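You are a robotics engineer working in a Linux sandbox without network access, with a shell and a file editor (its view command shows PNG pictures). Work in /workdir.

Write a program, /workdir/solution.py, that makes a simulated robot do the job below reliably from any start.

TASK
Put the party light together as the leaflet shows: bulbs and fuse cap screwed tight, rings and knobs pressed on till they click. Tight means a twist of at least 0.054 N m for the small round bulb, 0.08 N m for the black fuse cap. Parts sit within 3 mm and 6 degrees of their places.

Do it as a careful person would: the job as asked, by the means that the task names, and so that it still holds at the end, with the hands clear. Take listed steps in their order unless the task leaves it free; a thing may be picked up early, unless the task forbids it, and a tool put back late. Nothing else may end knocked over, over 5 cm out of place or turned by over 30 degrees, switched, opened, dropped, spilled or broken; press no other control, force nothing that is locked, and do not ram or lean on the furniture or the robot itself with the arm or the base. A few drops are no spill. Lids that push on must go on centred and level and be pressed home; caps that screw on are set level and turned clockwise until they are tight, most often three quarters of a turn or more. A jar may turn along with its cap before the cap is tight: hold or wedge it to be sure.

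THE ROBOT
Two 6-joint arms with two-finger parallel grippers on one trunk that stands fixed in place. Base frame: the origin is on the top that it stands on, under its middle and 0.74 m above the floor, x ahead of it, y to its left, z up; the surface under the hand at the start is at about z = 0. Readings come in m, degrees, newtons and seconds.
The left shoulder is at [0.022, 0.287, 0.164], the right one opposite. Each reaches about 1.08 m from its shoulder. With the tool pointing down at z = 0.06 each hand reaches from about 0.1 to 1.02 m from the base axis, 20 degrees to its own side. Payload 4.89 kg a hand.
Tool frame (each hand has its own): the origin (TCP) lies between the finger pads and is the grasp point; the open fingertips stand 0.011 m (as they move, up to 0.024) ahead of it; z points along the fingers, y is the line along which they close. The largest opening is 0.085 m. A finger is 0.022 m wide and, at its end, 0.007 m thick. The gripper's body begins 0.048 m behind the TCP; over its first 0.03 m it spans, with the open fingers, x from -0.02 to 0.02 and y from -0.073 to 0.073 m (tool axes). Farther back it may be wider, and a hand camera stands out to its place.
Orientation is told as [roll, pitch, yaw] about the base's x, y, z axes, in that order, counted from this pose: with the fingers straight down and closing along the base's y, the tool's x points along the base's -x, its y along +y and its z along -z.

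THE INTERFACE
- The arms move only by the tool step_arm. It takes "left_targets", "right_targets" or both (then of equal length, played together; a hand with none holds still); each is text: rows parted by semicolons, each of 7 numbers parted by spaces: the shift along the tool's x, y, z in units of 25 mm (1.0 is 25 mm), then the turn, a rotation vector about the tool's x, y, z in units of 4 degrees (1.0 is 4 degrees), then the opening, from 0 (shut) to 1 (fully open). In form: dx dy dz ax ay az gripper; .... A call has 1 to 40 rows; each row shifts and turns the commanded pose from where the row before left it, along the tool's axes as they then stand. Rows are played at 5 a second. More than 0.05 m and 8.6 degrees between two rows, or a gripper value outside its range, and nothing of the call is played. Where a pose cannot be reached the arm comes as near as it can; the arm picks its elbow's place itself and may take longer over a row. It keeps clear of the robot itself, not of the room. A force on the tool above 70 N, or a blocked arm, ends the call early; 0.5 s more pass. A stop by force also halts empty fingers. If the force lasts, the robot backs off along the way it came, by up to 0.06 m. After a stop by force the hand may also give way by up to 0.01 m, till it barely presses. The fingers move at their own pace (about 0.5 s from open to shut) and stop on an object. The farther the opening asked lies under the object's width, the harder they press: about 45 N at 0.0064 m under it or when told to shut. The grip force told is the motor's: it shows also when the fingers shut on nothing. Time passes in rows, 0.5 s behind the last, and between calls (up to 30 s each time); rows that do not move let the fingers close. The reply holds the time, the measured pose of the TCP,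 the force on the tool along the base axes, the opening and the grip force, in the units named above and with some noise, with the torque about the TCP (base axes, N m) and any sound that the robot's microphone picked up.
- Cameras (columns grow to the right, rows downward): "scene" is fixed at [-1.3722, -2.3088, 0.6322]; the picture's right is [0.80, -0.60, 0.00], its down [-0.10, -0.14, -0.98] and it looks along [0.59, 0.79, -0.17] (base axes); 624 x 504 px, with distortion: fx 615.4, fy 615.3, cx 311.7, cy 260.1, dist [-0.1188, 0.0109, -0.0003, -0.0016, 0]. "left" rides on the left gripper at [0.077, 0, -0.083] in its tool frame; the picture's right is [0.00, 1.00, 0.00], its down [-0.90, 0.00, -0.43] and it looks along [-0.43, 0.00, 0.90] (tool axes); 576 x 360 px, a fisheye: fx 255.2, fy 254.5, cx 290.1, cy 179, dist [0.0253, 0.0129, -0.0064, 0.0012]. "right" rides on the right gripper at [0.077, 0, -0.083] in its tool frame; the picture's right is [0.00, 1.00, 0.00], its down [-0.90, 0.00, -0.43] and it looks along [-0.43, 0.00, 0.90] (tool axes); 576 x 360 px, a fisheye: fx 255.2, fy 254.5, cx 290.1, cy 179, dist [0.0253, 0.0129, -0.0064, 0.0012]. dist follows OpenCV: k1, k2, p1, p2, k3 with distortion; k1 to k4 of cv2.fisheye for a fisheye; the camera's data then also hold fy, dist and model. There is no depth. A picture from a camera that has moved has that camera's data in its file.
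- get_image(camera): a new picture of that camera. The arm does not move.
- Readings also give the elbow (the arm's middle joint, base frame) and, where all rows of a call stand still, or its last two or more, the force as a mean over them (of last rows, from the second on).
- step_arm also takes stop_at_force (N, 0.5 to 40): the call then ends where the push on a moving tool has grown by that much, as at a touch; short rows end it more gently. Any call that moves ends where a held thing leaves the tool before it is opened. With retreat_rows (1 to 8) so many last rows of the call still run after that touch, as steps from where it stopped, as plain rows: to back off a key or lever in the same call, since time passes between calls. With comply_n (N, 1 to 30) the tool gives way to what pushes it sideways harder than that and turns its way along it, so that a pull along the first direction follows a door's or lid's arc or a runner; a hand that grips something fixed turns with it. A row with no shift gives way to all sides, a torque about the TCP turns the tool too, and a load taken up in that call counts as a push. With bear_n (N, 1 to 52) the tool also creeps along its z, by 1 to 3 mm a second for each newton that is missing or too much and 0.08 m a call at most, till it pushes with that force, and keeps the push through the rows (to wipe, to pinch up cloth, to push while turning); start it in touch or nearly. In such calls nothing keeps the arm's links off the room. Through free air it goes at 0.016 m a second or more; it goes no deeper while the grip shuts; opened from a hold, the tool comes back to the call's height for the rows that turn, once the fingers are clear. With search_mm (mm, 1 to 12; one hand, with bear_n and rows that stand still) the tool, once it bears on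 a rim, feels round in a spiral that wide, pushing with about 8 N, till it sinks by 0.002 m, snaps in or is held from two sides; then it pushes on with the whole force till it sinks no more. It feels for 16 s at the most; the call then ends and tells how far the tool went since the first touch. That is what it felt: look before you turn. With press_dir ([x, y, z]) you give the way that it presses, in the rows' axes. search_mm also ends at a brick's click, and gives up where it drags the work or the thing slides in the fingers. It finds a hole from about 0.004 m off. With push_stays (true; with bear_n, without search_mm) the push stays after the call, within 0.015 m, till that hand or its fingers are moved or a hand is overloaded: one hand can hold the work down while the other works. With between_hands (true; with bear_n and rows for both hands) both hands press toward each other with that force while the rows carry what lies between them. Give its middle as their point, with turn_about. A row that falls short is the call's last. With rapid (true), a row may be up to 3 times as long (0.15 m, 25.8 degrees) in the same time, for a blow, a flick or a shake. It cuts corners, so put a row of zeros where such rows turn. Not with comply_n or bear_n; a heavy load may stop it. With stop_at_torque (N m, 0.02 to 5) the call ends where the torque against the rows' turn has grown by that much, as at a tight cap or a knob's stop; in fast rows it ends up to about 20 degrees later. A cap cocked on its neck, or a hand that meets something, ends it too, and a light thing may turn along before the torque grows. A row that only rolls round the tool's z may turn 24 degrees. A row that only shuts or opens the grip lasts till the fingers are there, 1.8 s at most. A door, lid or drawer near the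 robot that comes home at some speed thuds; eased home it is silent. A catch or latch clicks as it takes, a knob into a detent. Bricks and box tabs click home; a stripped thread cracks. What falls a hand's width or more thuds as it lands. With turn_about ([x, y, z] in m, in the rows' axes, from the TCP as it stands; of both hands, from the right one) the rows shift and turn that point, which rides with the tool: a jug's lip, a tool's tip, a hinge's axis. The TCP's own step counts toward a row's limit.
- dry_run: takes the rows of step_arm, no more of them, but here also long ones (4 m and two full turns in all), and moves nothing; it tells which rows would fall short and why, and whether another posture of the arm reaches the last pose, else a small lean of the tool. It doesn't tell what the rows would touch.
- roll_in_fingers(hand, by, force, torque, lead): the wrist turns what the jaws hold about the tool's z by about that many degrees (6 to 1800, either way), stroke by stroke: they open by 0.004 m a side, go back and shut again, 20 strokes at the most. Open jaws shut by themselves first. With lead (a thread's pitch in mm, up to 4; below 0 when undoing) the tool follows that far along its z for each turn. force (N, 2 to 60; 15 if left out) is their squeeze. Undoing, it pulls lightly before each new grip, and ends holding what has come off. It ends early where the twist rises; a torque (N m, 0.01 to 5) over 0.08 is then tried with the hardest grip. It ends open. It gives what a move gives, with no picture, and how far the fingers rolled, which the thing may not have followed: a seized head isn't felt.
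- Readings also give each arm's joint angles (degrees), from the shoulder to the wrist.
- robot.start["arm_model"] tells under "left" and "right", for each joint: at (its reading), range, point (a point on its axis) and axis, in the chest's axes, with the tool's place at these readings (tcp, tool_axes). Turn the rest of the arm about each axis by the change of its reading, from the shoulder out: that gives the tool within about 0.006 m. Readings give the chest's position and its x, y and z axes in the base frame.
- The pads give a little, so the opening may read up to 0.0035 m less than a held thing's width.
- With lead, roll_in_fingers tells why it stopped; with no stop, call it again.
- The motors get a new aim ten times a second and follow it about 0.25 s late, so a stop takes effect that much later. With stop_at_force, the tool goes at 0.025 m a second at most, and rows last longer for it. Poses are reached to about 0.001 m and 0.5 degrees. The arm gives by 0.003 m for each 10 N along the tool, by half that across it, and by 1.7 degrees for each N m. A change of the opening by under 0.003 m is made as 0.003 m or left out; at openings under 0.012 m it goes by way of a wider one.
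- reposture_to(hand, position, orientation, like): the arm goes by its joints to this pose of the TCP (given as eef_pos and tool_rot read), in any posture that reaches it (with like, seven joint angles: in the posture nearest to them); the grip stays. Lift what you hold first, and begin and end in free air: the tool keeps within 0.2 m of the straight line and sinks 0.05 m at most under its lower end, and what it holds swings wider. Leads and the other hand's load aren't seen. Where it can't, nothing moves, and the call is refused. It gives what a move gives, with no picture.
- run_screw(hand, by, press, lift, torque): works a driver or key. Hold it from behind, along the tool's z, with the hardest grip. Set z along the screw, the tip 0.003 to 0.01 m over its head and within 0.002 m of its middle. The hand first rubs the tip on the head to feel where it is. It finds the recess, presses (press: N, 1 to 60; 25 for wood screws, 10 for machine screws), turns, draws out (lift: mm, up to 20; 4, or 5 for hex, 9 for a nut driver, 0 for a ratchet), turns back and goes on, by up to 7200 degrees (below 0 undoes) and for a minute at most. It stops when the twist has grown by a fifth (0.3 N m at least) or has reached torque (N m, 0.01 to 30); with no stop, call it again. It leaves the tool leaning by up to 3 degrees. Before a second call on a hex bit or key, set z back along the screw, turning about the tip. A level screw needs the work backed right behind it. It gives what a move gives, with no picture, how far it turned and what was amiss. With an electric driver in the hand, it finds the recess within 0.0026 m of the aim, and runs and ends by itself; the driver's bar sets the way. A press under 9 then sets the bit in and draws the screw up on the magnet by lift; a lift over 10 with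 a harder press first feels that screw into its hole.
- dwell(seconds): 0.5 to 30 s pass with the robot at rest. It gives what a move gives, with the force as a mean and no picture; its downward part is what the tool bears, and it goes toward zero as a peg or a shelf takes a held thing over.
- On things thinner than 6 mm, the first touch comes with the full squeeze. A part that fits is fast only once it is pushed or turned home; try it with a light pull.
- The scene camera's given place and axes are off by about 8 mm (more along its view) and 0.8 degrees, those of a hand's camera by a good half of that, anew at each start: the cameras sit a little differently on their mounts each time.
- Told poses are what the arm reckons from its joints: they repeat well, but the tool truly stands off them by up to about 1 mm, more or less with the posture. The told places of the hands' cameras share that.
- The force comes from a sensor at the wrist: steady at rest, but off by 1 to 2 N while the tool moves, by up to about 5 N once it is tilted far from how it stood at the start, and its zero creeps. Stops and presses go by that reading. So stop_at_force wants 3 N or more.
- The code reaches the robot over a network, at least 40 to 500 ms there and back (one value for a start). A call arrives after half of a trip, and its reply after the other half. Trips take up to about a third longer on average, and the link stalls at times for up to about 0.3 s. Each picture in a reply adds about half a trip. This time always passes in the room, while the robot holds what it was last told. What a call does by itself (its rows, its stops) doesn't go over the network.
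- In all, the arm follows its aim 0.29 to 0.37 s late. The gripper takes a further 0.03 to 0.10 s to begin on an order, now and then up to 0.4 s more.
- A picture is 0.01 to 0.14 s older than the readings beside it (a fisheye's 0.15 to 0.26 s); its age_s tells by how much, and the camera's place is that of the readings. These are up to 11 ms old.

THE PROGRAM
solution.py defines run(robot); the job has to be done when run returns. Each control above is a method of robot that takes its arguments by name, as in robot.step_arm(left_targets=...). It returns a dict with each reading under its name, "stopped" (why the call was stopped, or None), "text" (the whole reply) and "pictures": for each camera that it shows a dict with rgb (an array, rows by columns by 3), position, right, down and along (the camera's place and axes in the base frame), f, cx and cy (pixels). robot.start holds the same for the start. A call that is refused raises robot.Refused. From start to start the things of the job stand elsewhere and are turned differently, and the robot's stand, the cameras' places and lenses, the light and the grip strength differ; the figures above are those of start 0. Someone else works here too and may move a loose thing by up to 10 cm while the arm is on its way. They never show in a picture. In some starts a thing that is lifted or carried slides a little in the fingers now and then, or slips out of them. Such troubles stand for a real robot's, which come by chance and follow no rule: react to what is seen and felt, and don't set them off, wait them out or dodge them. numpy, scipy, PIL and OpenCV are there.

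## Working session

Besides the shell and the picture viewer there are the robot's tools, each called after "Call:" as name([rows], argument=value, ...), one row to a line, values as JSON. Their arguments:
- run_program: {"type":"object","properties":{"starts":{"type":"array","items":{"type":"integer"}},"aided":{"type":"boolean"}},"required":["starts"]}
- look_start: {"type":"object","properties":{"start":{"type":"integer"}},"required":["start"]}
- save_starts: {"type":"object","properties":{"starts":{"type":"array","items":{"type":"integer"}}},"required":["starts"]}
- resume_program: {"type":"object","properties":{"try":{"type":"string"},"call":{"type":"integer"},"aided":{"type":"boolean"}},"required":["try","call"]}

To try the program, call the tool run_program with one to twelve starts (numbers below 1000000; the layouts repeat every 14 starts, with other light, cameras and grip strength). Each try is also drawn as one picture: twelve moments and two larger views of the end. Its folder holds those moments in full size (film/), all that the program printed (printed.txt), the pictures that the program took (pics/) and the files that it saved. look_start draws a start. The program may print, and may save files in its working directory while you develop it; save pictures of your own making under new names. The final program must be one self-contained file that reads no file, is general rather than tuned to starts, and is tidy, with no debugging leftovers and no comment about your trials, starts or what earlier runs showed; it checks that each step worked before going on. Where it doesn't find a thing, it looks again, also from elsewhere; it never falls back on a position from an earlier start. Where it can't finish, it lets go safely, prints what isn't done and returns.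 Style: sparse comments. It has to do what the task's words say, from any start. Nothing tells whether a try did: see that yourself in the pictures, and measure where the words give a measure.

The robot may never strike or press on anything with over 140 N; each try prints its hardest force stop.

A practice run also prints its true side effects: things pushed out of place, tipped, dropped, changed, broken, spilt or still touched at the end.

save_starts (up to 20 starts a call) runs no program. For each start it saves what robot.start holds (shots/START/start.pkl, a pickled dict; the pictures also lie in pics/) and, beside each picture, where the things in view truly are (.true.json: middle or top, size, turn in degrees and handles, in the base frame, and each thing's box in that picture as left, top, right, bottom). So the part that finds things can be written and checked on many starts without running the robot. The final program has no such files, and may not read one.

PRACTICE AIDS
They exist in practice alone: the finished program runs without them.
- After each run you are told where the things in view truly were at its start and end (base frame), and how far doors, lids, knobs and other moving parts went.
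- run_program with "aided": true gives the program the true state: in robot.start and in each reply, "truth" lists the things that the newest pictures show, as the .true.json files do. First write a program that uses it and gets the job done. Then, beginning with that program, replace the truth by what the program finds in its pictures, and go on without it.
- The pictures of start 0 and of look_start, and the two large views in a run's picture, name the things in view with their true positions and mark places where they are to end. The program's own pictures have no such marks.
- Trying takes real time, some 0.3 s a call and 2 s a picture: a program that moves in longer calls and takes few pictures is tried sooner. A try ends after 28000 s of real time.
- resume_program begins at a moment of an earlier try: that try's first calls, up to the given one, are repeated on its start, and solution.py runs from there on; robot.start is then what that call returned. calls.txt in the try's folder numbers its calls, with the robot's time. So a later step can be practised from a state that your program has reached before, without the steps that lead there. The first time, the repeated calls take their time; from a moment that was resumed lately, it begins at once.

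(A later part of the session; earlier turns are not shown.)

View /workdir/tmp/m1.png

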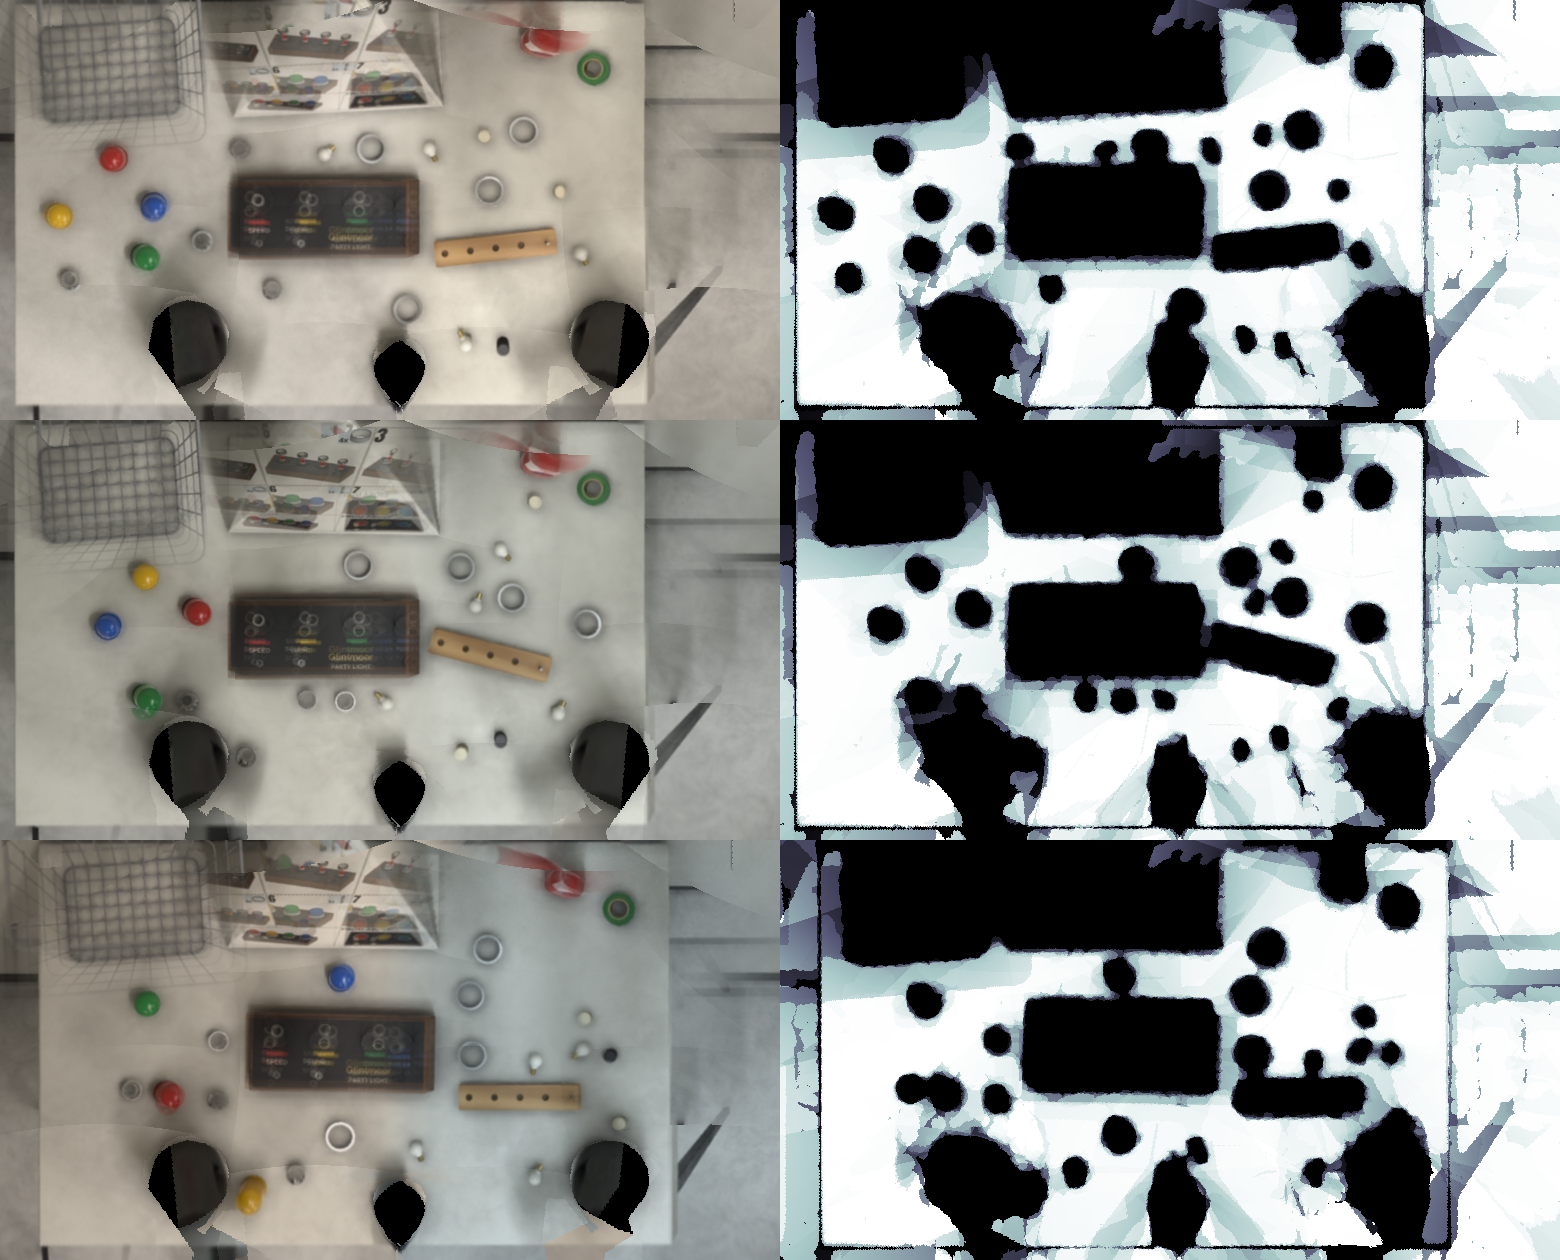

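```bash
cd /workdir; ls; ls src tmp; cat src/build.sh; wc -l src/*.py; cat src/kin.py
```

```text
pics
runs
shots
solution.py
src
start0
tmp
src:
arm0.py
build.sh
case.py
e2.py
e3.py
e4.py
find.py
kin.py
mot0.py
parts.py
space.py
view.py
x0.py
x1.py
x2.py
x3.py

tmp:
a.txt
b.txt
ba.py
ba2.py
cam.py
case9cam.npy
case9read.npy
corr9.npy
det.py
dev.py
last.py
lib0.py
m1.png
m2.png
mont.py
mos.py
mounts.pkl
side.py
t.py
vw.py
#!/bin/bash
cd /workdir/src; cat "$@" > ../solution.py
   91 src/arm0.py
  116 src/case.py
   19 src/e2.py
   22 src/e3.py
   21 src/e4.py
   78 src/find.py
  125 src/kin.py
   53 src/mot0.py
  130 src/parts.py
   39 src/space.py
  125 src/view.py
    9 src/x0.py
   19 src/x1.py
   12 src/x2.py
   19 src/x3.py
  878 total
from dataclasses import dataclass, replace

import numpy as np
import cv2
from scipy import ndimage
from scipy.optimize import least_squares
from scipy.spatial.transform import Rotation

MM = 0.001
UP = np.array([0.0, 0.0, 1.0])
HANDS = ("left", "right")
TOOL_DOWN = np.diag([-1.0, 1.0, -1.0])
CAMERA = np.array([0.077, 0.0, -0.083])
CAMERA_AXES = np.array([[0.0, -0.903, -0.4297], [1.0, 0.0, 0.0], [0.0, -0.4297, 0.903]])
SPHERE = np.array([[np.cos(2.4 * i) * np.sqrt(1 - z * z), np.sin(2.4 * i) * np.sqrt(1 - z * z), z]
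                   for i, z in enumerate(np.linspace(-0.98, 0.98, 60))])
# The trunk's mast as capsules: ends, ends, radii.
MAST = (np.array([[0.0, 0.0, 0.0], [0.01, 0.0, 0.085], [0.012, 0.0, 0.1]]),
        np.array([[0.0, 0.0, 0.025], [-0.08, 0.0, 0.085], [-0.175, 0.0, 0.78]]),
        np.array([0.045, 0.032, 0.024]))


def unit(v):
    v = np.asarray(v, float)
    return v / (np.linalg.norm(v, axis=-1, keepdims=True) + 1e-12)


def heading(deg):
    return np.array([np.cos(np.radians(deg)), np.sin(np.radians(deg)), 0.0])


def azimuth(v):
    return np.degrees(np.arctan2(v[1], v[0]))


def turn(axis, deg):
    return cv2.Rodrigues(np.asarray(axis, float) * np.radians(deg))[0]


def tool_axes(yaw, pitch=0.0):
    """Fingers down, closing level; a positive pitch lifts the camera's side."""
    return turn(UP, yaw) @ turn([0, 1, 0], pitch) @ TOOL_DOWN


def point(xy, z):
    return np.array([xy[0], xy[1], z])


def tip_reach(width):
    """How far the fingertips stand ahead of the TCP at this opening."""
    return np.sqrt(0.0575**2 - (width / 2 - 0.0057) ** 2) - 0.033


def hand_blocks(width):
    """Convex pieces of the gripper, as corners in the tool frame."""
    y, z = width / 2, tip_reach(width)
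    pieces = [(0.012, [(y - 0.0005, z), (y + 0.009, z), (y + 0.014, z - 0.04), (y - 0.0005, z - 0.04)]),
              (0.02, [(y, z - 0.038), (y + 0.014, z - 0.036), (0.03, -0.1), (0.007, -0.085)]),
              (0.014, [(y + 0.005, z - 0.036), (y + 0.029, z - 0.048), (y + 0.03, z - 0.06), (0.05, -0.1), (0.03, -0.1)])]
    blocks = [np.array([[s * half, side * a, b] for s in (-1, 1) for a, b in outline])
              for half, outline in pieces for side in (-1, 1)]
    return blocks + [np.array([[s * 0.03, a, b] for s in (-1, 1) for a in (-0.04, 0.04) for b in (-0.1, -0.064)])]


def joined(*capsules):
    return tuple(np.concatenate([c[i] for c in capsules]) for i in range(3))


class Chain:
    """Kinematics of one arm. The left arm is the mirror image of the right one."""

    SHOULDER, UPPER, FORE, SIDE, WRIST, TOOL = 0.164, 0.425, 0.392, 0.134, 0.1, 0.242

    def __init__(self, hand, model):
        self.flip = np.array([1.0, -1.0 if hand == "left" else 1.0, 1.0])
        self.base = point(model["point"][0], 0.0)

    def chart(self, p, R):
        """Pose as (swing, reach, height, wrist pitch, wrist yaw, roll), or None."""
        p, x, z = (p - self.base) * self.flip, R[:, 0] * self.flip, R[:, 2] * self.flip
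        w = p - self.TOOL * z
        r = np.hypot(w[0], w[1])
        if r < self.SIDE + 0.01:
            return None
        swing = azimuth(w) - np.degrees(np.arcsin(self.SIDE / r))
        u, v = heading(swing), heading(swing + 90)
        a = unit(np.cross(z, v))
        angles = np.degrees([np.arctan2(-a[2], a @ u), np.arccos(z @ v), np.arctan2(np.cross(-a, x) @ z, -a @ x)])
        return np.array([swing, p @ u, p[2], *angles])

    def frames(self, c):
        u, v = heading(c[0]), heading(c[0] + 90)
        pitch, yaw, roll = np.radians(c[3:])
        a = np.cos(pitch) * u - np.sin(pitch) * UP
        z = np.cos(yaw) * v - np.sin(yaw) * (np.sin(pitch) * u + np.cos(pitch) * UP)
        x = -a * np.cos(roll) - np.cross(z, a) * np.sin(roll)
        p = c[1] * u + c[2] * UP + (self.SIDE + self.TOOL * np.cos(yaw)) * v
        return u, v, a, x, z, p

    def pose(self, c):
        x, z, p = [q * self.flip for q in self.frames(c)[3:]]
        return self.base + p, np.column_stack([x, np.cross(z, x), z])

    def links(self, c):
        """Capsules (ends, ends, radii) of the arm, or None where its joints can't take the pose."""
        u, v, a, _, z, p = self.frames(c)
        w3 = p - self.TOOL * z
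        w2 = w3 - self.WRIST * a
        s = self.SHOULDER * UP
        out, rise = w2 @ u, w2[2] - self.SHOULDER
        cos = (out**2 + rise**2 - self.UPPER**2 - self.FORE**2) / (2 * self.UPPER * self.FORE)
        bend = np.arccos(np.clip(cos, -1, 1))
        lean = np.arctan2(out, rise) - np.arctan2(self.FORE * np.sin(bend), self.UPPER + self.FORE * np.cos(bend))
        q = np.array([c[0], np.degrees(lean), np.degrees(bend), np.degrees(lean + bend) - c[3], c[4], c[5]])
        if (q < [-165, -90, 18, -60, 25, -170]).any() or (q > [165, 107, 158, 268, 155, 170]).any():
            return None
        e = s + self.UPPER * (np.sin(lean) * u + np.cos(lean) * UP)
        w1 = w2 - 0.127 * v
        parts = [(0.02 * UP, 0.03 * UP, 0.076), (0.06 * UP, s + 0.02 * UP, 0.06), (s, s + 0.158 * v, 0.06),
                 (s + 0.138 * v, e + 0.138 * v, 0.052), (e + 0.027 * v, e + 0.147 * v, 0.057),
                 (e + 0.007 * v, w1, 0.04), (w1 - 0.02 * v, w2, 0.04), (w2 - 0.012 * a, w3 + 0.01 * a, 0.04),
                 (w3 - 0.02 * z, w3 + 0.06 * z, 0.04)]
        ends = [self.base + np.array([part[i] for part in parts]) * self.flip for i in (0, 1)]
        return ends[0], ends[1], np.array([part[2] for part in parts])
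```

```bash
cd /workdir; cat src/view.py src/case.py
```

```text
class View:
    """One picture of a hand camera, with its pose corrected for the measured mount."""

    def __init__(self, picture, tcp, mount, width, capsules):
        self.soft = cv2.GaussianBlur(np.asarray(picture["rgb"], np.float32), (0, 0), 0.7)
        self.focal = np.array([picture["f"], picture["fy"]])
        self.middle = np.array([picture["cx"], picture["cy"]])
        self.dist = picture["dist"]
        u, _, v = np.linalg.svd(np.column_stack([picture["right"], picture["down"], picture["along"]]))
        self.tcp, self.axes = tcp, u @ v @ CAMERA_AXES.T
        self.width, self.capsules = width, capsules
        self.remount(mount)
        self.mask()
        pixels = self.soft[::4, ::4][self.open[::4, ::4] > 0]
        self.white = np.median(pixels[pixels.sum(1) >= np.percentile(pixels.sum(1), 60)], 0)

    def remount(self, mount):
        self.p = self.tcp + self.axes @ (CAMERA + mount[:3])
        self.R = self.axes @ cv2.Rodrigues(mount[3:])[0] @ CAMERA_AXES

    def mask(self):
        """Marks the pixels that the robot itself doesn't cover."""
        rows, columns = np.indices(self.soft.shape[:2])
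        self.open = (np.hypot(columns - self.middle[0], rows - self.middle[1]) < 1.09 * self.focal[0]).astype(np.uint8)
        self.open[[0, -1]] = self.open[:, [0, -1]] = 0
        for corners in hand_blocks(self.width):
            self.cover(self.tcp + corners @ self.axes.T)
        for a, b, r in zip(*self.capsules):
            stops = np.linspace(a, b, 2 + int(np.linalg.norm(b - a) / 0.05))
            balls = [c + (r + 0.004) * SPHERE for c in stops]
            for pair in zip(balls, balls[1:]):
                self.cover(np.vstack(pair))

    def cover(self, points):
        ahead = points[unit(points - self.p) @ self.R[:, 2] > 0.1]
        if len(ahead) > 2:
            cv2.fillConvexPoly(self.open, cv2.convexHull(self.project(ahead).round().astype(np.int32)), 0)

    def project(self, points):
        q = (points - self.p) @ self.R
        r = np.hypot(q[..., 0], q[..., 1]) + 1e-12
        t = np.minimum(np.arctan2(r, q[..., 2]), 1.55)
        k, t2 = self.dist, t * t
        t = t * (1 + t2 * (k[0] + t2 * (k[1] + t2 * (k[2] + t2 * k[3]))))
        return q[..., :2] * (t / r)[..., None] * self.focal + self.middle

    def rays(self, pixels):
        m = (pixels - self.middle) / self.focal
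        bent = np.linalg.norm(m, axis=-1) + 1e-12
        t, k = bent, self.dist
        for _ in range(8):
            t2 = t * t
            t = bent / (1 + t2 * (k[0] + t2 * (k[1] + t2 * (k[2] + t2 * k[3]))))
        return np.concatenate([m * (np.sin(t) / bent)[..., None], np.cos(t)[..., None]], -1) @ self.R.T

    def at_height(self, pixels, z):
        r = self.rays(np.asarray(pixels, float))
        return self.p + r * ((z - self.p[2]) / np.minimum(r[..., 2], -1e-3))[..., None]

    @staticmethod
    def sample(image, pixels, how=cv2.INTER_LINEAR):
        shape, flat = pixels.shape[:-1], pixels.reshape(-1, 2).astype(np.float32)
        padded = np.resize(flat, (len(flat) // 256 + 1, 256, 2))
        out = cv2.remap(image, padded, None, how, borderMode=cv2.BORDER_CONSTANT)
        return out.reshape(-1, *image.shape[2:])[: len(flat)].reshape(shape + image.shape[2:])

    def sees(self, points):
        return self.sample(self.open, self.project(points), cv2.INTER_NEAREST) > 0

    def plan_view(self, grid):
        """The picture laid on a grid of points, and how sharp it is there (0 where hidden)."""
        pixels = self.project(grid).astype(np.float32)
        sight = self.p - grid
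        span = np.linalg.norm(sight, axis=-1)
        sharp = (sight[..., 2] / span) ** 2 * np.minimum(0.3 / span, 1.5)
        sharp *= cv2.remap(self.open, pixels, None, cv2.INTER_NEAREST)
        return cv2.remap(self.soft, pixels, None, cv2.INTER_LINEAR), sharp.astype(np.float32)

    def across(self, points, tangents):
        """Pixels of outline points, and the picture's direction to the right of each tangent."""
        pixels = self.project(points)
        t = unit(self.project(points + 1e-4 * tangents) - pixels)
        return pixels, np.stack([-t[..., 1], t[..., 0]], -1)

    def find_edges(self, points, tangents, signs, reach):
        """The colour step next to each outline point: its pixel, normal and weight."""
        pixels, normals = self.across(points, tangents)
        steps = np.arange(-reach - 1.0, reach + 1.01, 0.5)
        line = pixels[:, None] + steps[None, :, None] * normals[:, None]
        colour = self.sample(self.soft, line, cv2.INTER_CUBIC)
        step = colour[:, 2:] - colour[:, :-2]
        size = np.sqrt((step**2).mean(-1))
        size *= (signs[:, None] * step.sum(-1) >= 0)
        peak = (size[:, 1:-1] >= size[:, :-2]) & (size[:, 1:-1] > size[:, 2:])
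        near = np.exp(-0.5 * (steps[2:-2] / (0.7 * reach)) ** 2)
        i = np.argmax(np.sqrt(size[:, 1:-1]) * peak * near, 1) + 1
        n = np.arange(len(i))
        a, b, c = size[n, i - 1], size[n, i], size[n, i + 1]
        shift = steps[i + 1] + 0.25 * np.clip((a - c) / np.minimum(a - 2 * b + c, -1e-6), -1, 1)
        seen = self.sample(self.open, line[:, [0, -1]], cv2.INTER_NEAREST).all(1)
        weight = np.clip((b - 1.0) / 5.0, 0, 1) * peak[n, i - 1] * seen
        return pixels + shift[:, None] * normals, normals, weight


def fit_outline(views, outline, start, reaches, prior=None):
    """Fits the parameters of outline(view, x) to the pictures' edges; gives them and the share that agrees."""
    x = np.array(start, float)
    for reach in reaches:
        found = []
        for view in views:
            points, tangents, signs, shown = outline(view, x)
            pixels, normals, weight = view.find_edges(points, tangents, signs, reach)
            found.append((pixels, normals, weight * shown, shown & view.sees(points)))

        def misses(x):
            return [((v.project(outline(v, x)[0]) - f[0]) * f[1]).sum(1) for v, f in zip(views, found)]

        def residuals(x):
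            held = (x - start) / prior if prior is not None else []
            return np.concatenate([m * np.sqrt(f[2]) for m, f in zip(misses(x), found)] + [held])

        x = least_squares(residuals, x, loss="cauchy", f_scale=0.15 * reach + 0.1, x_scale=MM, max_nfev=12).x
    agree = sum(((np.abs(m) < 0.8) * f[2] * f[3]).sum() for m, f in zip(misses(x), found))
    return x, agree / max(sum(f[3].sum() for f in found), 20)

COLOURS = ("red", "yellow", "green", "blue")
HUES = {"red": 0.0, "yellow": 47.0, "green": 138.0, "blue": 220.0}
PANEL_Z = 0.058
LAMP_X = dict(zip(COLOURS, (-0.132, -0.044, 0.044, 0.132)))
LAMP_Y, BAR_Y = 0.028, -0.0105
SHAFTS = ((-0.132, -0.046), (-0.06, -0.046))
HOLDER = (0.132, -0.046)


def level_grid(low, high, cell, z):
    x, y = np.meshgrid(np.arange(low[0], high[0], cell), np.arange(low[1], high[1], cell), indexing="ij")
    return np.stack([x, y, np.full_like(x, z)], -1).astype(np.float32)


def hue_mask(rgb, colour, least=0.35, spread=24):
    hsv = cv2.cvtColor(np.asarray(rgb, np.float32) / 255, cv2.COLOR_RGB2HSV)
    return (np.abs((hsv[..., 0] - HUES[colour] + 180) % 360 - 180) < spread) & (hsv[..., 1] > least) & (hsv[..., 2] > 0.1)


def rectangle(x, y, half_x, half_y, spacing):
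    """Points and anticlockwise tangents on a level rectangle, corners left out."""
    points, tangents = [], []
    for out, reach, half in (((0, -1), half_y, half_x), ((1, 0), half_x, half_y),
                             ((0, 1), half_y, half_x), ((-1, 0), half_x, half_y)):
        out, along = np.array([*out, 0.0]), np.array([-out[1], out[0], 0.0])
        for t in np.linspace(-1, 1, 2 + int(2 * half / spacing)) * (half - 0.002):
            points.append(np.array([x, y, 0.0]) + reach * out + t * along)
            tangents.append(along)
    return np.array(points), np.array(tangents)


def panel_edges():
    shapes = [rectangle(x, BAR_Y, 0.018, 0.0035, 0.003) for x in LAMP_X.values()] + [rectangle(0, 0, 0.174, 0.069, 0.012)]
    signs = [np.full(len(shape[0]), 1.0 if i == 4 else -1.0) for i, shape in enumerate(shapes)]
    return np.vstack([s[0] for s in shapes]), np.vstack([s[1] for s in shapes]), np.concatenate(signs)


PANEL_EDGES = panel_edges()


def on_case(case, x, y, z=0.0):
    """A point of the panel in the base frame; case is (x, y, z, yaw in radians) of the panel's middle."""
    return case[:3] + turn(UP, np.degrees(case[3])) @ [x, y, z]


def panel_outline(view, case):
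    points, tangents, signs = PANEL_EDGES
    R = turn(UP, np.degrees(case[3]))
    return case[:3] + points @ R.T, tangents @ R.T, signs, np.ones(len(signs), bool)


def colour_bars(view):
    """The coloured marks of the panel that this picture shows: (colour, pixel)."""
    cell = 0.001
    grid = level_grid(view.p - 0.36, view.p + 0.36, cell, PANEL_Z)
    rgb, sharp = view.plan_view(grid)
    bright = rgb.max(-1)
    ground = cv2.morphologyEx(bright, cv2.MORPH_OPEN, np.ones((15, 15)))
    raised = (bright > 1.3 * ground + 8) & (sharp > 0.2)
    bars = []
    for colour in COLOURS:
        marks = (hue_mask(rgb, colour, 0.25) & raised).astype(np.uint8)
        for contour in cv2.findContours(marks, cv2.RETR_EXTERNAL, cv2.CHAIN_APPROX_SIMPLE)[0]:
            (column, row), sides, _ = cv2.minAreaRect(contour)
            if 30 < max(sides) < 45 and 3.5 < min(sides) < 12 and cv2.contourArea(contour) > 0.65 * np.prod(sides):
                bars.append((colour, view.project(grid[0, 0] + cell * np.array([row, column, 0]))))
    return bars


def find_case(views):
    """Rough pose of the case from its coloured marks, with the marks that agree; None if it isn't seen."""
    marks = [(view, colour, pixel) for view in views for colour, pixel in colour_bars(view)]
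    places = np.array([view.at_height(pixel, PANEL_Z) for view, _, pixel in marks])
    along = np.array([LAMP_X[colour] for _, colour, _ in marks])
    best = None, []
    for i, j in zip(*np.triu_indices(len(marks), 1)):
        if marks[i][0] is not marks[j][0] or along[i] == along[j]:
            continue
        step = (places[j] - places[i]) / (along[j] - along[i])
        if abs(np.linalg.norm(step) - 1) < 0.12:
            R = turn(UP, azimuth(step))
            case = np.append(places[i] - R @ [along[i], BAR_Y, 0], np.radians(azimuth(step)))
            agree = [m for m, p, x in zip(marks, places, along) if np.linalg.norm(on_case(case, x, BAR_Y) - p) < 0.035]
            if len(agree) > len(best[1]):
                best = case, agree
    return best


def calibrate(views, mount):
    """Measures how the camera sits on its hand, and the case's pose, from pictures of the panel."""
    case, marks = find_case(views)
    if case is None:
        return None
    start = np.concatenate([mount, case])
    prior = np.array([0.01] * 3 + [0.015] * 3 + [1, 1, 0.002, 1])

    def misses(x):
        for view in views:
            view.remount(x[:6])
        off = [view.project(on_case(x[6:], LAMP_X[colour], BAR_Y)) - pixel for view, colour, pixel in marks]
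        return np.concatenate(off + [(x - start) / prior])

    def outline(view, x):
        view.remount(x[:6])
        return panel_outline(view, x[6:])

    x = least_squares(misses, start, loss="soft_l1", x_scale=MM).x
    misses(x)
    for view in views:
        view.mask()
    showing = [view for view in views if any(view is mark[0] for mark in marks)]
    x, agreement = fit_outline(showing, outline, x, (2.5, 1.5), prior)
    for view in views:
        view.remount(x[:6])
    return x[:6], x[6:], agreement
```

```bash
cd /workdir; cat src/parts.py src/find.py src/space.py
```

```text
@dataclass(frozen=True)
class Shape:
    """A round part in its own frame, z along its axis: from the underside's middle, a bulb from its globe's."""

    radius: float
    top: float
    rims: tuple = ()  # circles seen from above: radius, height
    feet: tuple = ()  # circles of which the near half is seen
    wall: tuple = ()  # radius, from, to
    ball: tuple = ()  # radius, half height, middle, lowest height that shows


SHAPES = {
    "reflector": Shape(0.019, 0.014, ((0.019, 0.014),), ((0.0185, 0.0),), (0.0185, 0.002, 0.011)),
    "bulb": Shape(0.0122, 0.012, (), ((0.005, -0.0285),), (0.0057, -0.027, -0.016), (0.0122, 0.012, 0.0, -0.007)),
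    "dome": Shape(0.0232, 0.052, (), ((0.026, 0.001),), (0.0232, 0.014, 0.032), (0.0232, 0.019, 0.033, 0.033)),
    "ring": Shape(0.0296, 0.013, ((0.0296, 0.013), (0.0245, 0.013)), ((0.0296, 0.0),), (0.0296, 0.002, 0.011)),
    "fuse": Shape(0.0031, 0.032, ((0.0031, 0.032),), (), (0.0031, 0.018, 0.031)),
    "cap": Shape(0.0124, 0.023, ((0.0122, 0.0225),), ((0.0124, 0.0),), (0.0124, 0.002, 0.02)),
    "knob": Shape(0.0125, 0.0175, ((0.0122, 0.017),), ((0.0125, 0.0),), (0.0125, 0.002, 0.015)),
}
BULB_LEAN, FUSE_FOOT, BLOCK_TOP = 77.0, 0.005, 0.0165
AROUND = np.array([heading(a) for a in np.arange(0, 360, 7.5)])


@dataclass(eq=False)
class Part:
    kind: str
    p: np.ndarray
    R: np.ndarray
    colour: str = None
    score: float = 0.0

    @property
    def shape(self):
        return SHAPES[self.kind]

    @property
    def name(self):
        return f"{self.colour} {self.kind}" if self.colour else self.kind

    def outline(self, eye):
        """Points and tangents of the edges seen from eye, and which of them show."""
        shape, c = self.shape, (eye - self.p) @ self.R
        along = np.cross(UP, AROUND)
        pieces = [(r * AROUND + z * UP, along, np.full(len(AROUND), c[2] > z)) for r, z in shape.rims]
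        pieces += [(r * AROUND + z * UP, along, AROUND @ c > r + 0.02) for r, z in shape.feet]
        r, low, high = shape.wall
        off = max(np.hypot(c[0], c[1]), r)
        for side in (-1, 1):
            line = r * heading(azimuth(c) + side * np.degrees(np.arccos(r / off))) + np.outer(np.linspace(low, high, 6), UP)
            pieces.append((line, np.tile(side * UP, (6, 1)), np.full(6, off > 0.3 * abs(c[2]) + r)))
        if shape.ball:
            r, half, z, lowest = shape.ball
            size = np.array([r, r, half])
            d = (c - z * UP) / size
            u = unit(np.cross(d, [0.0, 1.0, 0.01]))
            basis = np.array([u, np.cross(unit(d), u), unit(d)])
            limb = (np.sqrt(1 - 1 / (d @ d)) * AROUND @ basis + d / (d @ d)) * size + z * UP
            pieces.append((limb, unit(along @ basis * size), limb[:, 2] > lowest))
        points, tangents, shown = (np.concatenate(column) for column in zip(*pieces))
        return self.p + points @ self.R.T, tangents @ self.R.T, shown

    def fitted(self, views, moves, reaches, prior):
        """This part, shifted and turned along the given twists till it matches the pictures."""
        def moved(x):
            twist = x @ moves
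            return replace(self, p=self.p + twist[:3], R=cv2.Rodrigues(twist[3:])[0] @ self.R)

        def outline(view, x):
            points, tangents, shown = moved(x).outline(view.p)
            return points, tangents, np.zeros(len(shown)), shown

        x, score = fit_outline(views, outline, np.zeros(len(moves)), reaches, prior)
        return replace(moved(x), score=score)

    def contrast(self, view):
        points, tangents, shown = self.outline(view.p)
        pixels, normals = view.across(points[shown], tangents[shown])
        return np.abs(view.sample(view.soft, pixels + normals) - view.sample(view.soft, pixels - normals)).mean()

    def on_table(self, views, reaches=(4, 2)):
        moves = np.eye(6)[[0, 1, 5] if self.kind == "bulb" else [0, 1]]
        return self.fitted(views, moves, reaches, np.array([0.01, 0.01, 0.3][: len(moves)]))


def lying_bulb(xy, toward):
    """A bulb with its globe at xy, its thread pointing along the azimuth toward."""
    return Part("bulb", point(xy, 0.0121), turn(UP, toward + 180) @ turn([0, 1, 0], BULB_LEAN))


def blend(views, grid):
    """White-balanced colours on the grid, and the direction of their edges as a doubled angle."""
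    colour, swirl, total = 0, 0, 1e-12
    for view in views:
        rgb, sharp = view.plan_view(grid)
        weight = cv2.erode(sharp, np.ones((3, 3))) ** 5
        shade = np.log(rgb.mean(-1) + 10)
        slope = (cv2.Sobel(shade, -1, 0, 1) + 1j * cv2.Sobel(shade, -1, 1, 0)) / 8
        swirl = swirl + weight * slope**2 / (np.abs(slope) ** 2 + 0.015**2)
        colour = colour + weight[..., None] * rgb / view.white
        total = total + weight
    return (colour / total[..., None]).astype(np.float32), (swirl / total).astype(np.complex64)


def roundness(swirl, radius):
    n = int(radius) + 3
    rows, columns = np.mgrid[-n: n + 1, -n: n + 1]
    ring = np.exp(-0.5 * ((np.hypot(rows, columns) - radius) / 0.6) ** 2)
    kernel = (ring / ring.sum() * np.exp(2j * np.arctan2(columns, rows))).astype(np.complex64)
    return cv2.filter2D(swirl.real, -1, kernel.real) + cv2.filter2D(swirl.imag, -1, kernel.imag)


def best_views(views, p, count):
    def merit(view):
        sight = view.p - p
        return view.sees(p + 0.025 * AROUND[::6]).mean() * sight[2] ** 2 / np.linalg.norm(sight) ** 3

    return [view for view in sorted(views, key=merit, reverse=True)[:count] if view.sees(p[None])[0]]


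def tint(views, points):
    """White-balanced colours of points, from the first view that sees each; NaN where none does."""
    colours = np.full(points.shape, np.nan, np.float32)
    for view in reversed(views):
        seen = view.sees(points)
        colours[seen] = view.sample(view.soft, view.project(points))[seen] / view.white
    return colours


def warmth(colours):
    return 1 - colours[..., 2] / (colours[..., 0] + 1e-6)


def identify(views, xy):
    """The part that lies at about xy on the table, or None."""
    p = point(xy, 0.0)
    views = best_views(views, p + 0.013 * UP, 2)
    around = tint(views, p + 0.042 * AROUND).mean(1)
    inside = tint(views, p + 0.013 * UP + 0.005 * AROUND[::4])
    if np.isnan(around).mean() > 0.6 or np.isnan(inside).mean() > 0.5:
        return None
    table, inside = np.nanmedian(around), np.nanmedian(inside, 0)
    if np.nanmedian(np.abs(around - np.roll(around, 2))) > 0.06 * table:
        return None
    for colour in COLOURS:
        if hue_mask(200 * inside[None, None], colour)[0, 0]:
            dome = Part("dome", p, np.eye(3), colour).on_table(views, (9, 4, 2))
            skin = tint(views, dome.p + np.vstack([r * AROUND[::4] + 0.03 * UP for r in (0.004, 0.017)]))
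            beside = tint(views[:1], dome.p + 0.03 * UP + 0.042 * AROUND)
            shares = [hue_mask(200 * np.nan_to_num(c[None]), colour).mean() for c in (skin, beside)]
            return replace(dome, score=dome.score * np.clip(shares[0] - shares[1], 0, 1))
    if inside.mean() < 0.45 * table:
        return Part("cap", p, np.eye(3)).on_table(views, (6, 3, 2))
    brass = np.clip(np.nan_to_num(warmth(tint(views, p + 0.008 * UP + 0.021 * AROUND))) - warmth(inside) - 0.12, 0, None)
    if warmth(inside) < 0.05 and inside.mean() > 0.85 * table and np.linalg.norm(brass @ AROUND) > 0.15:
        return lying_bulb(xy, azimuth(brass @ AROUND)).on_table(views)
    floor = np.nanmedian(warmth(tint(views, p + 0.042 * AROUND)))
    if 0.045 < warmth(inside) - floor < 0.25 and inside.mean() > 0.85 * table:
        return Part("knob", p, np.eye(3)).on_table(views)
    if abs(warmth(inside) - floor) < 0.08:
        ring, reflector = (Part(kind, p, np.eye(3)).on_table(views[:1]) for kind in ("ring", "reflector"))
        return max(ring, reflector, key=lambda part: part.score * part.contrast(views[0]))
    return None


def find_parts(views, low, high, cell=0.0015):
    grid = level_grid(low, high, cell, 0.013)
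    swirl = blend(views, grid)[1]
    round_ = cv2.GaussianBlur(np.max([roundness(swirl, r / cell) for r in (0.0123, 0.019, 0.027)], 0), (0, 0), 0.7)
    peaks = (round_ == cv2.dilate(round_, np.ones((15, 15)))) & (round_ > 0.2)
    found = [identify(views, xy) for xy in grid[peaks][:, :2]]
    parts = []
    for part in sorted(filter(None, found), key=lambda part: -part.score):
        if part.score > 0.3 and all(np.linalg.norm((part.p - other.p)[:2]) > 0.8 * (part.shape.radius + other.shape.radius) for other in parts):
            parts.append(part)
    return parts


def block_outline(view, block):
    points, tangents = rectangle(0, 0, 0.12, 0.025, 0.006)
    points = np.vstack([points] + [0.0065 * AROUND[::3] + [x, 0, 0] for x in (-0.1, -0.05, 0.0, 0.05)])
    tangents = np.vstack([tangents] + [np.cross(UP, AROUND[::3])] * 4)
    R = turn(UP, np.degrees(block[2]))
    return point(block, BLOCK_TOP) + points @ R.T, tangents @ R.T, np.ones(len(points)), np.ones(len(points), bool)


def find_block(views, low, high, cell=0.002):
    """(x, y, yaw) of the wooden block, with its fuse end ahead; None if it isn't seen."""
    grid = level_grid(low, high, cell, BLOCK_TOP)
    hsv = cv2.cvtColor(blend(views, grid)[0], cv2.COLOR_RGB2HSV)
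    wood = (np.abs(hsv[..., 0] - 32) < 12) & (hsv[..., 1] > 0.22) & (hsv[..., 2] > 0.45)
    best = None, 0.35
    for contour in cv2.findContours(wood.astype(np.uint8), cv2.RETR_EXTERNAL, cv2.CHAIN_APPROX_SIMPLE)[0]:
        (column, row), sides, angle = cv2.minAreaRect(contour)
        if 0.21 < cell * max(sides) < 0.28 and 0.04 < cell * min(sides) < 0.08:
            middle = grid[0, 0, :2] + cell * np.array([row, column])
            for flip in (0, 180):
                yaw = np.radians(flip - angle + (90 if sides[0] > sides[1] else 0))
                near = best_views(views, point(middle, BLOCK_TOP), 3)
                block, score = fit_outline(near, block_outline, [*middle, yaw], (6, 3, 2))
                ahead = heading(np.degrees(block[2]))
                holes = [np.nanmean(tint(near, point(block, BLOCK_TOP) + x * ahead + 0.0045 * AROUND)) for x in (-0.1, 0.1)]
                if score > best[1] and holes[0] < holes[1]:
                    best = block, score
    return best[0]


ROOM_LOW, ROOM_HIGH, VOXEL = np.array([-0.1, -0.76, 0.004]), np.array([0.74, 0.8, 0.31]), 0.008
VOXELS = np.stack(np.meshgrid(*map(np.arange, ROOM_LOW, ROOM_HIGH, [VOXEL] * 3), indexing="ij"), -1).astype(np.float32)


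def disc(radius):
    return cv2.getStructuringElement(cv2.MORPH_ELLIPSE, (2 * radius + 1,) * 2)


def bare_pixels(view):
    """Wide, even, grey areas of a picture: nothing stands between them and the camera."""
    rgb = cv2.GaussianBlur(view.soft / view.white, (0, 0), 0.8).astype(np.float32)
    shade = np.log(rgb.mean(-1) + 0.05)
    slope = np.hypot(cv2.Sobel(shade, -1, 0, 1), cv2.Sobel(shade, -1, 1, 0)) / 8
    even = (slope < 0.018) & (np.ptp(rgb, axis=-1) < 0.12 * rgb.max(-1)) & (rgb.max(-1) > 0.4) & (view.open > 0)
    areas = ndimage.label(cv2.morphologyEx(even.astype(np.uint8), cv2.MORPH_OPEN, disc(4)))[0]
    wide = np.bincount(areas.ravel()) > 2500
    wide[0] = False
    return cv2.dilate(wide[areas].astype(np.uint8), disc(1))


def standing(filled):
    """Keeps the voxels that the table carries, directly or by way of others."""
    filled = filled.copy()
    for k in range(1, filled.shape[2]):
        below = filled[:, :, k - 1]
        filled[:, :, k] &= ndimage.binary_dilation(below, np.ones((3, 3)) if k % 2 else None)
    return filled


def carve(views):
    """The voxels that may hold something: all but those that the pictures look through."""
    seen, through = np.zeros((2, *VOXELS.shape[:3]), np.uint8)
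    for view in views:
        marks = view.sample(view.open + bare_pixels(view), view.project(VOXELS), cv2.INTER_NEAREST)
        seen += marks > 0
        through += marks > 1
    return standing((through < 2) & (3 * through < seen))
```

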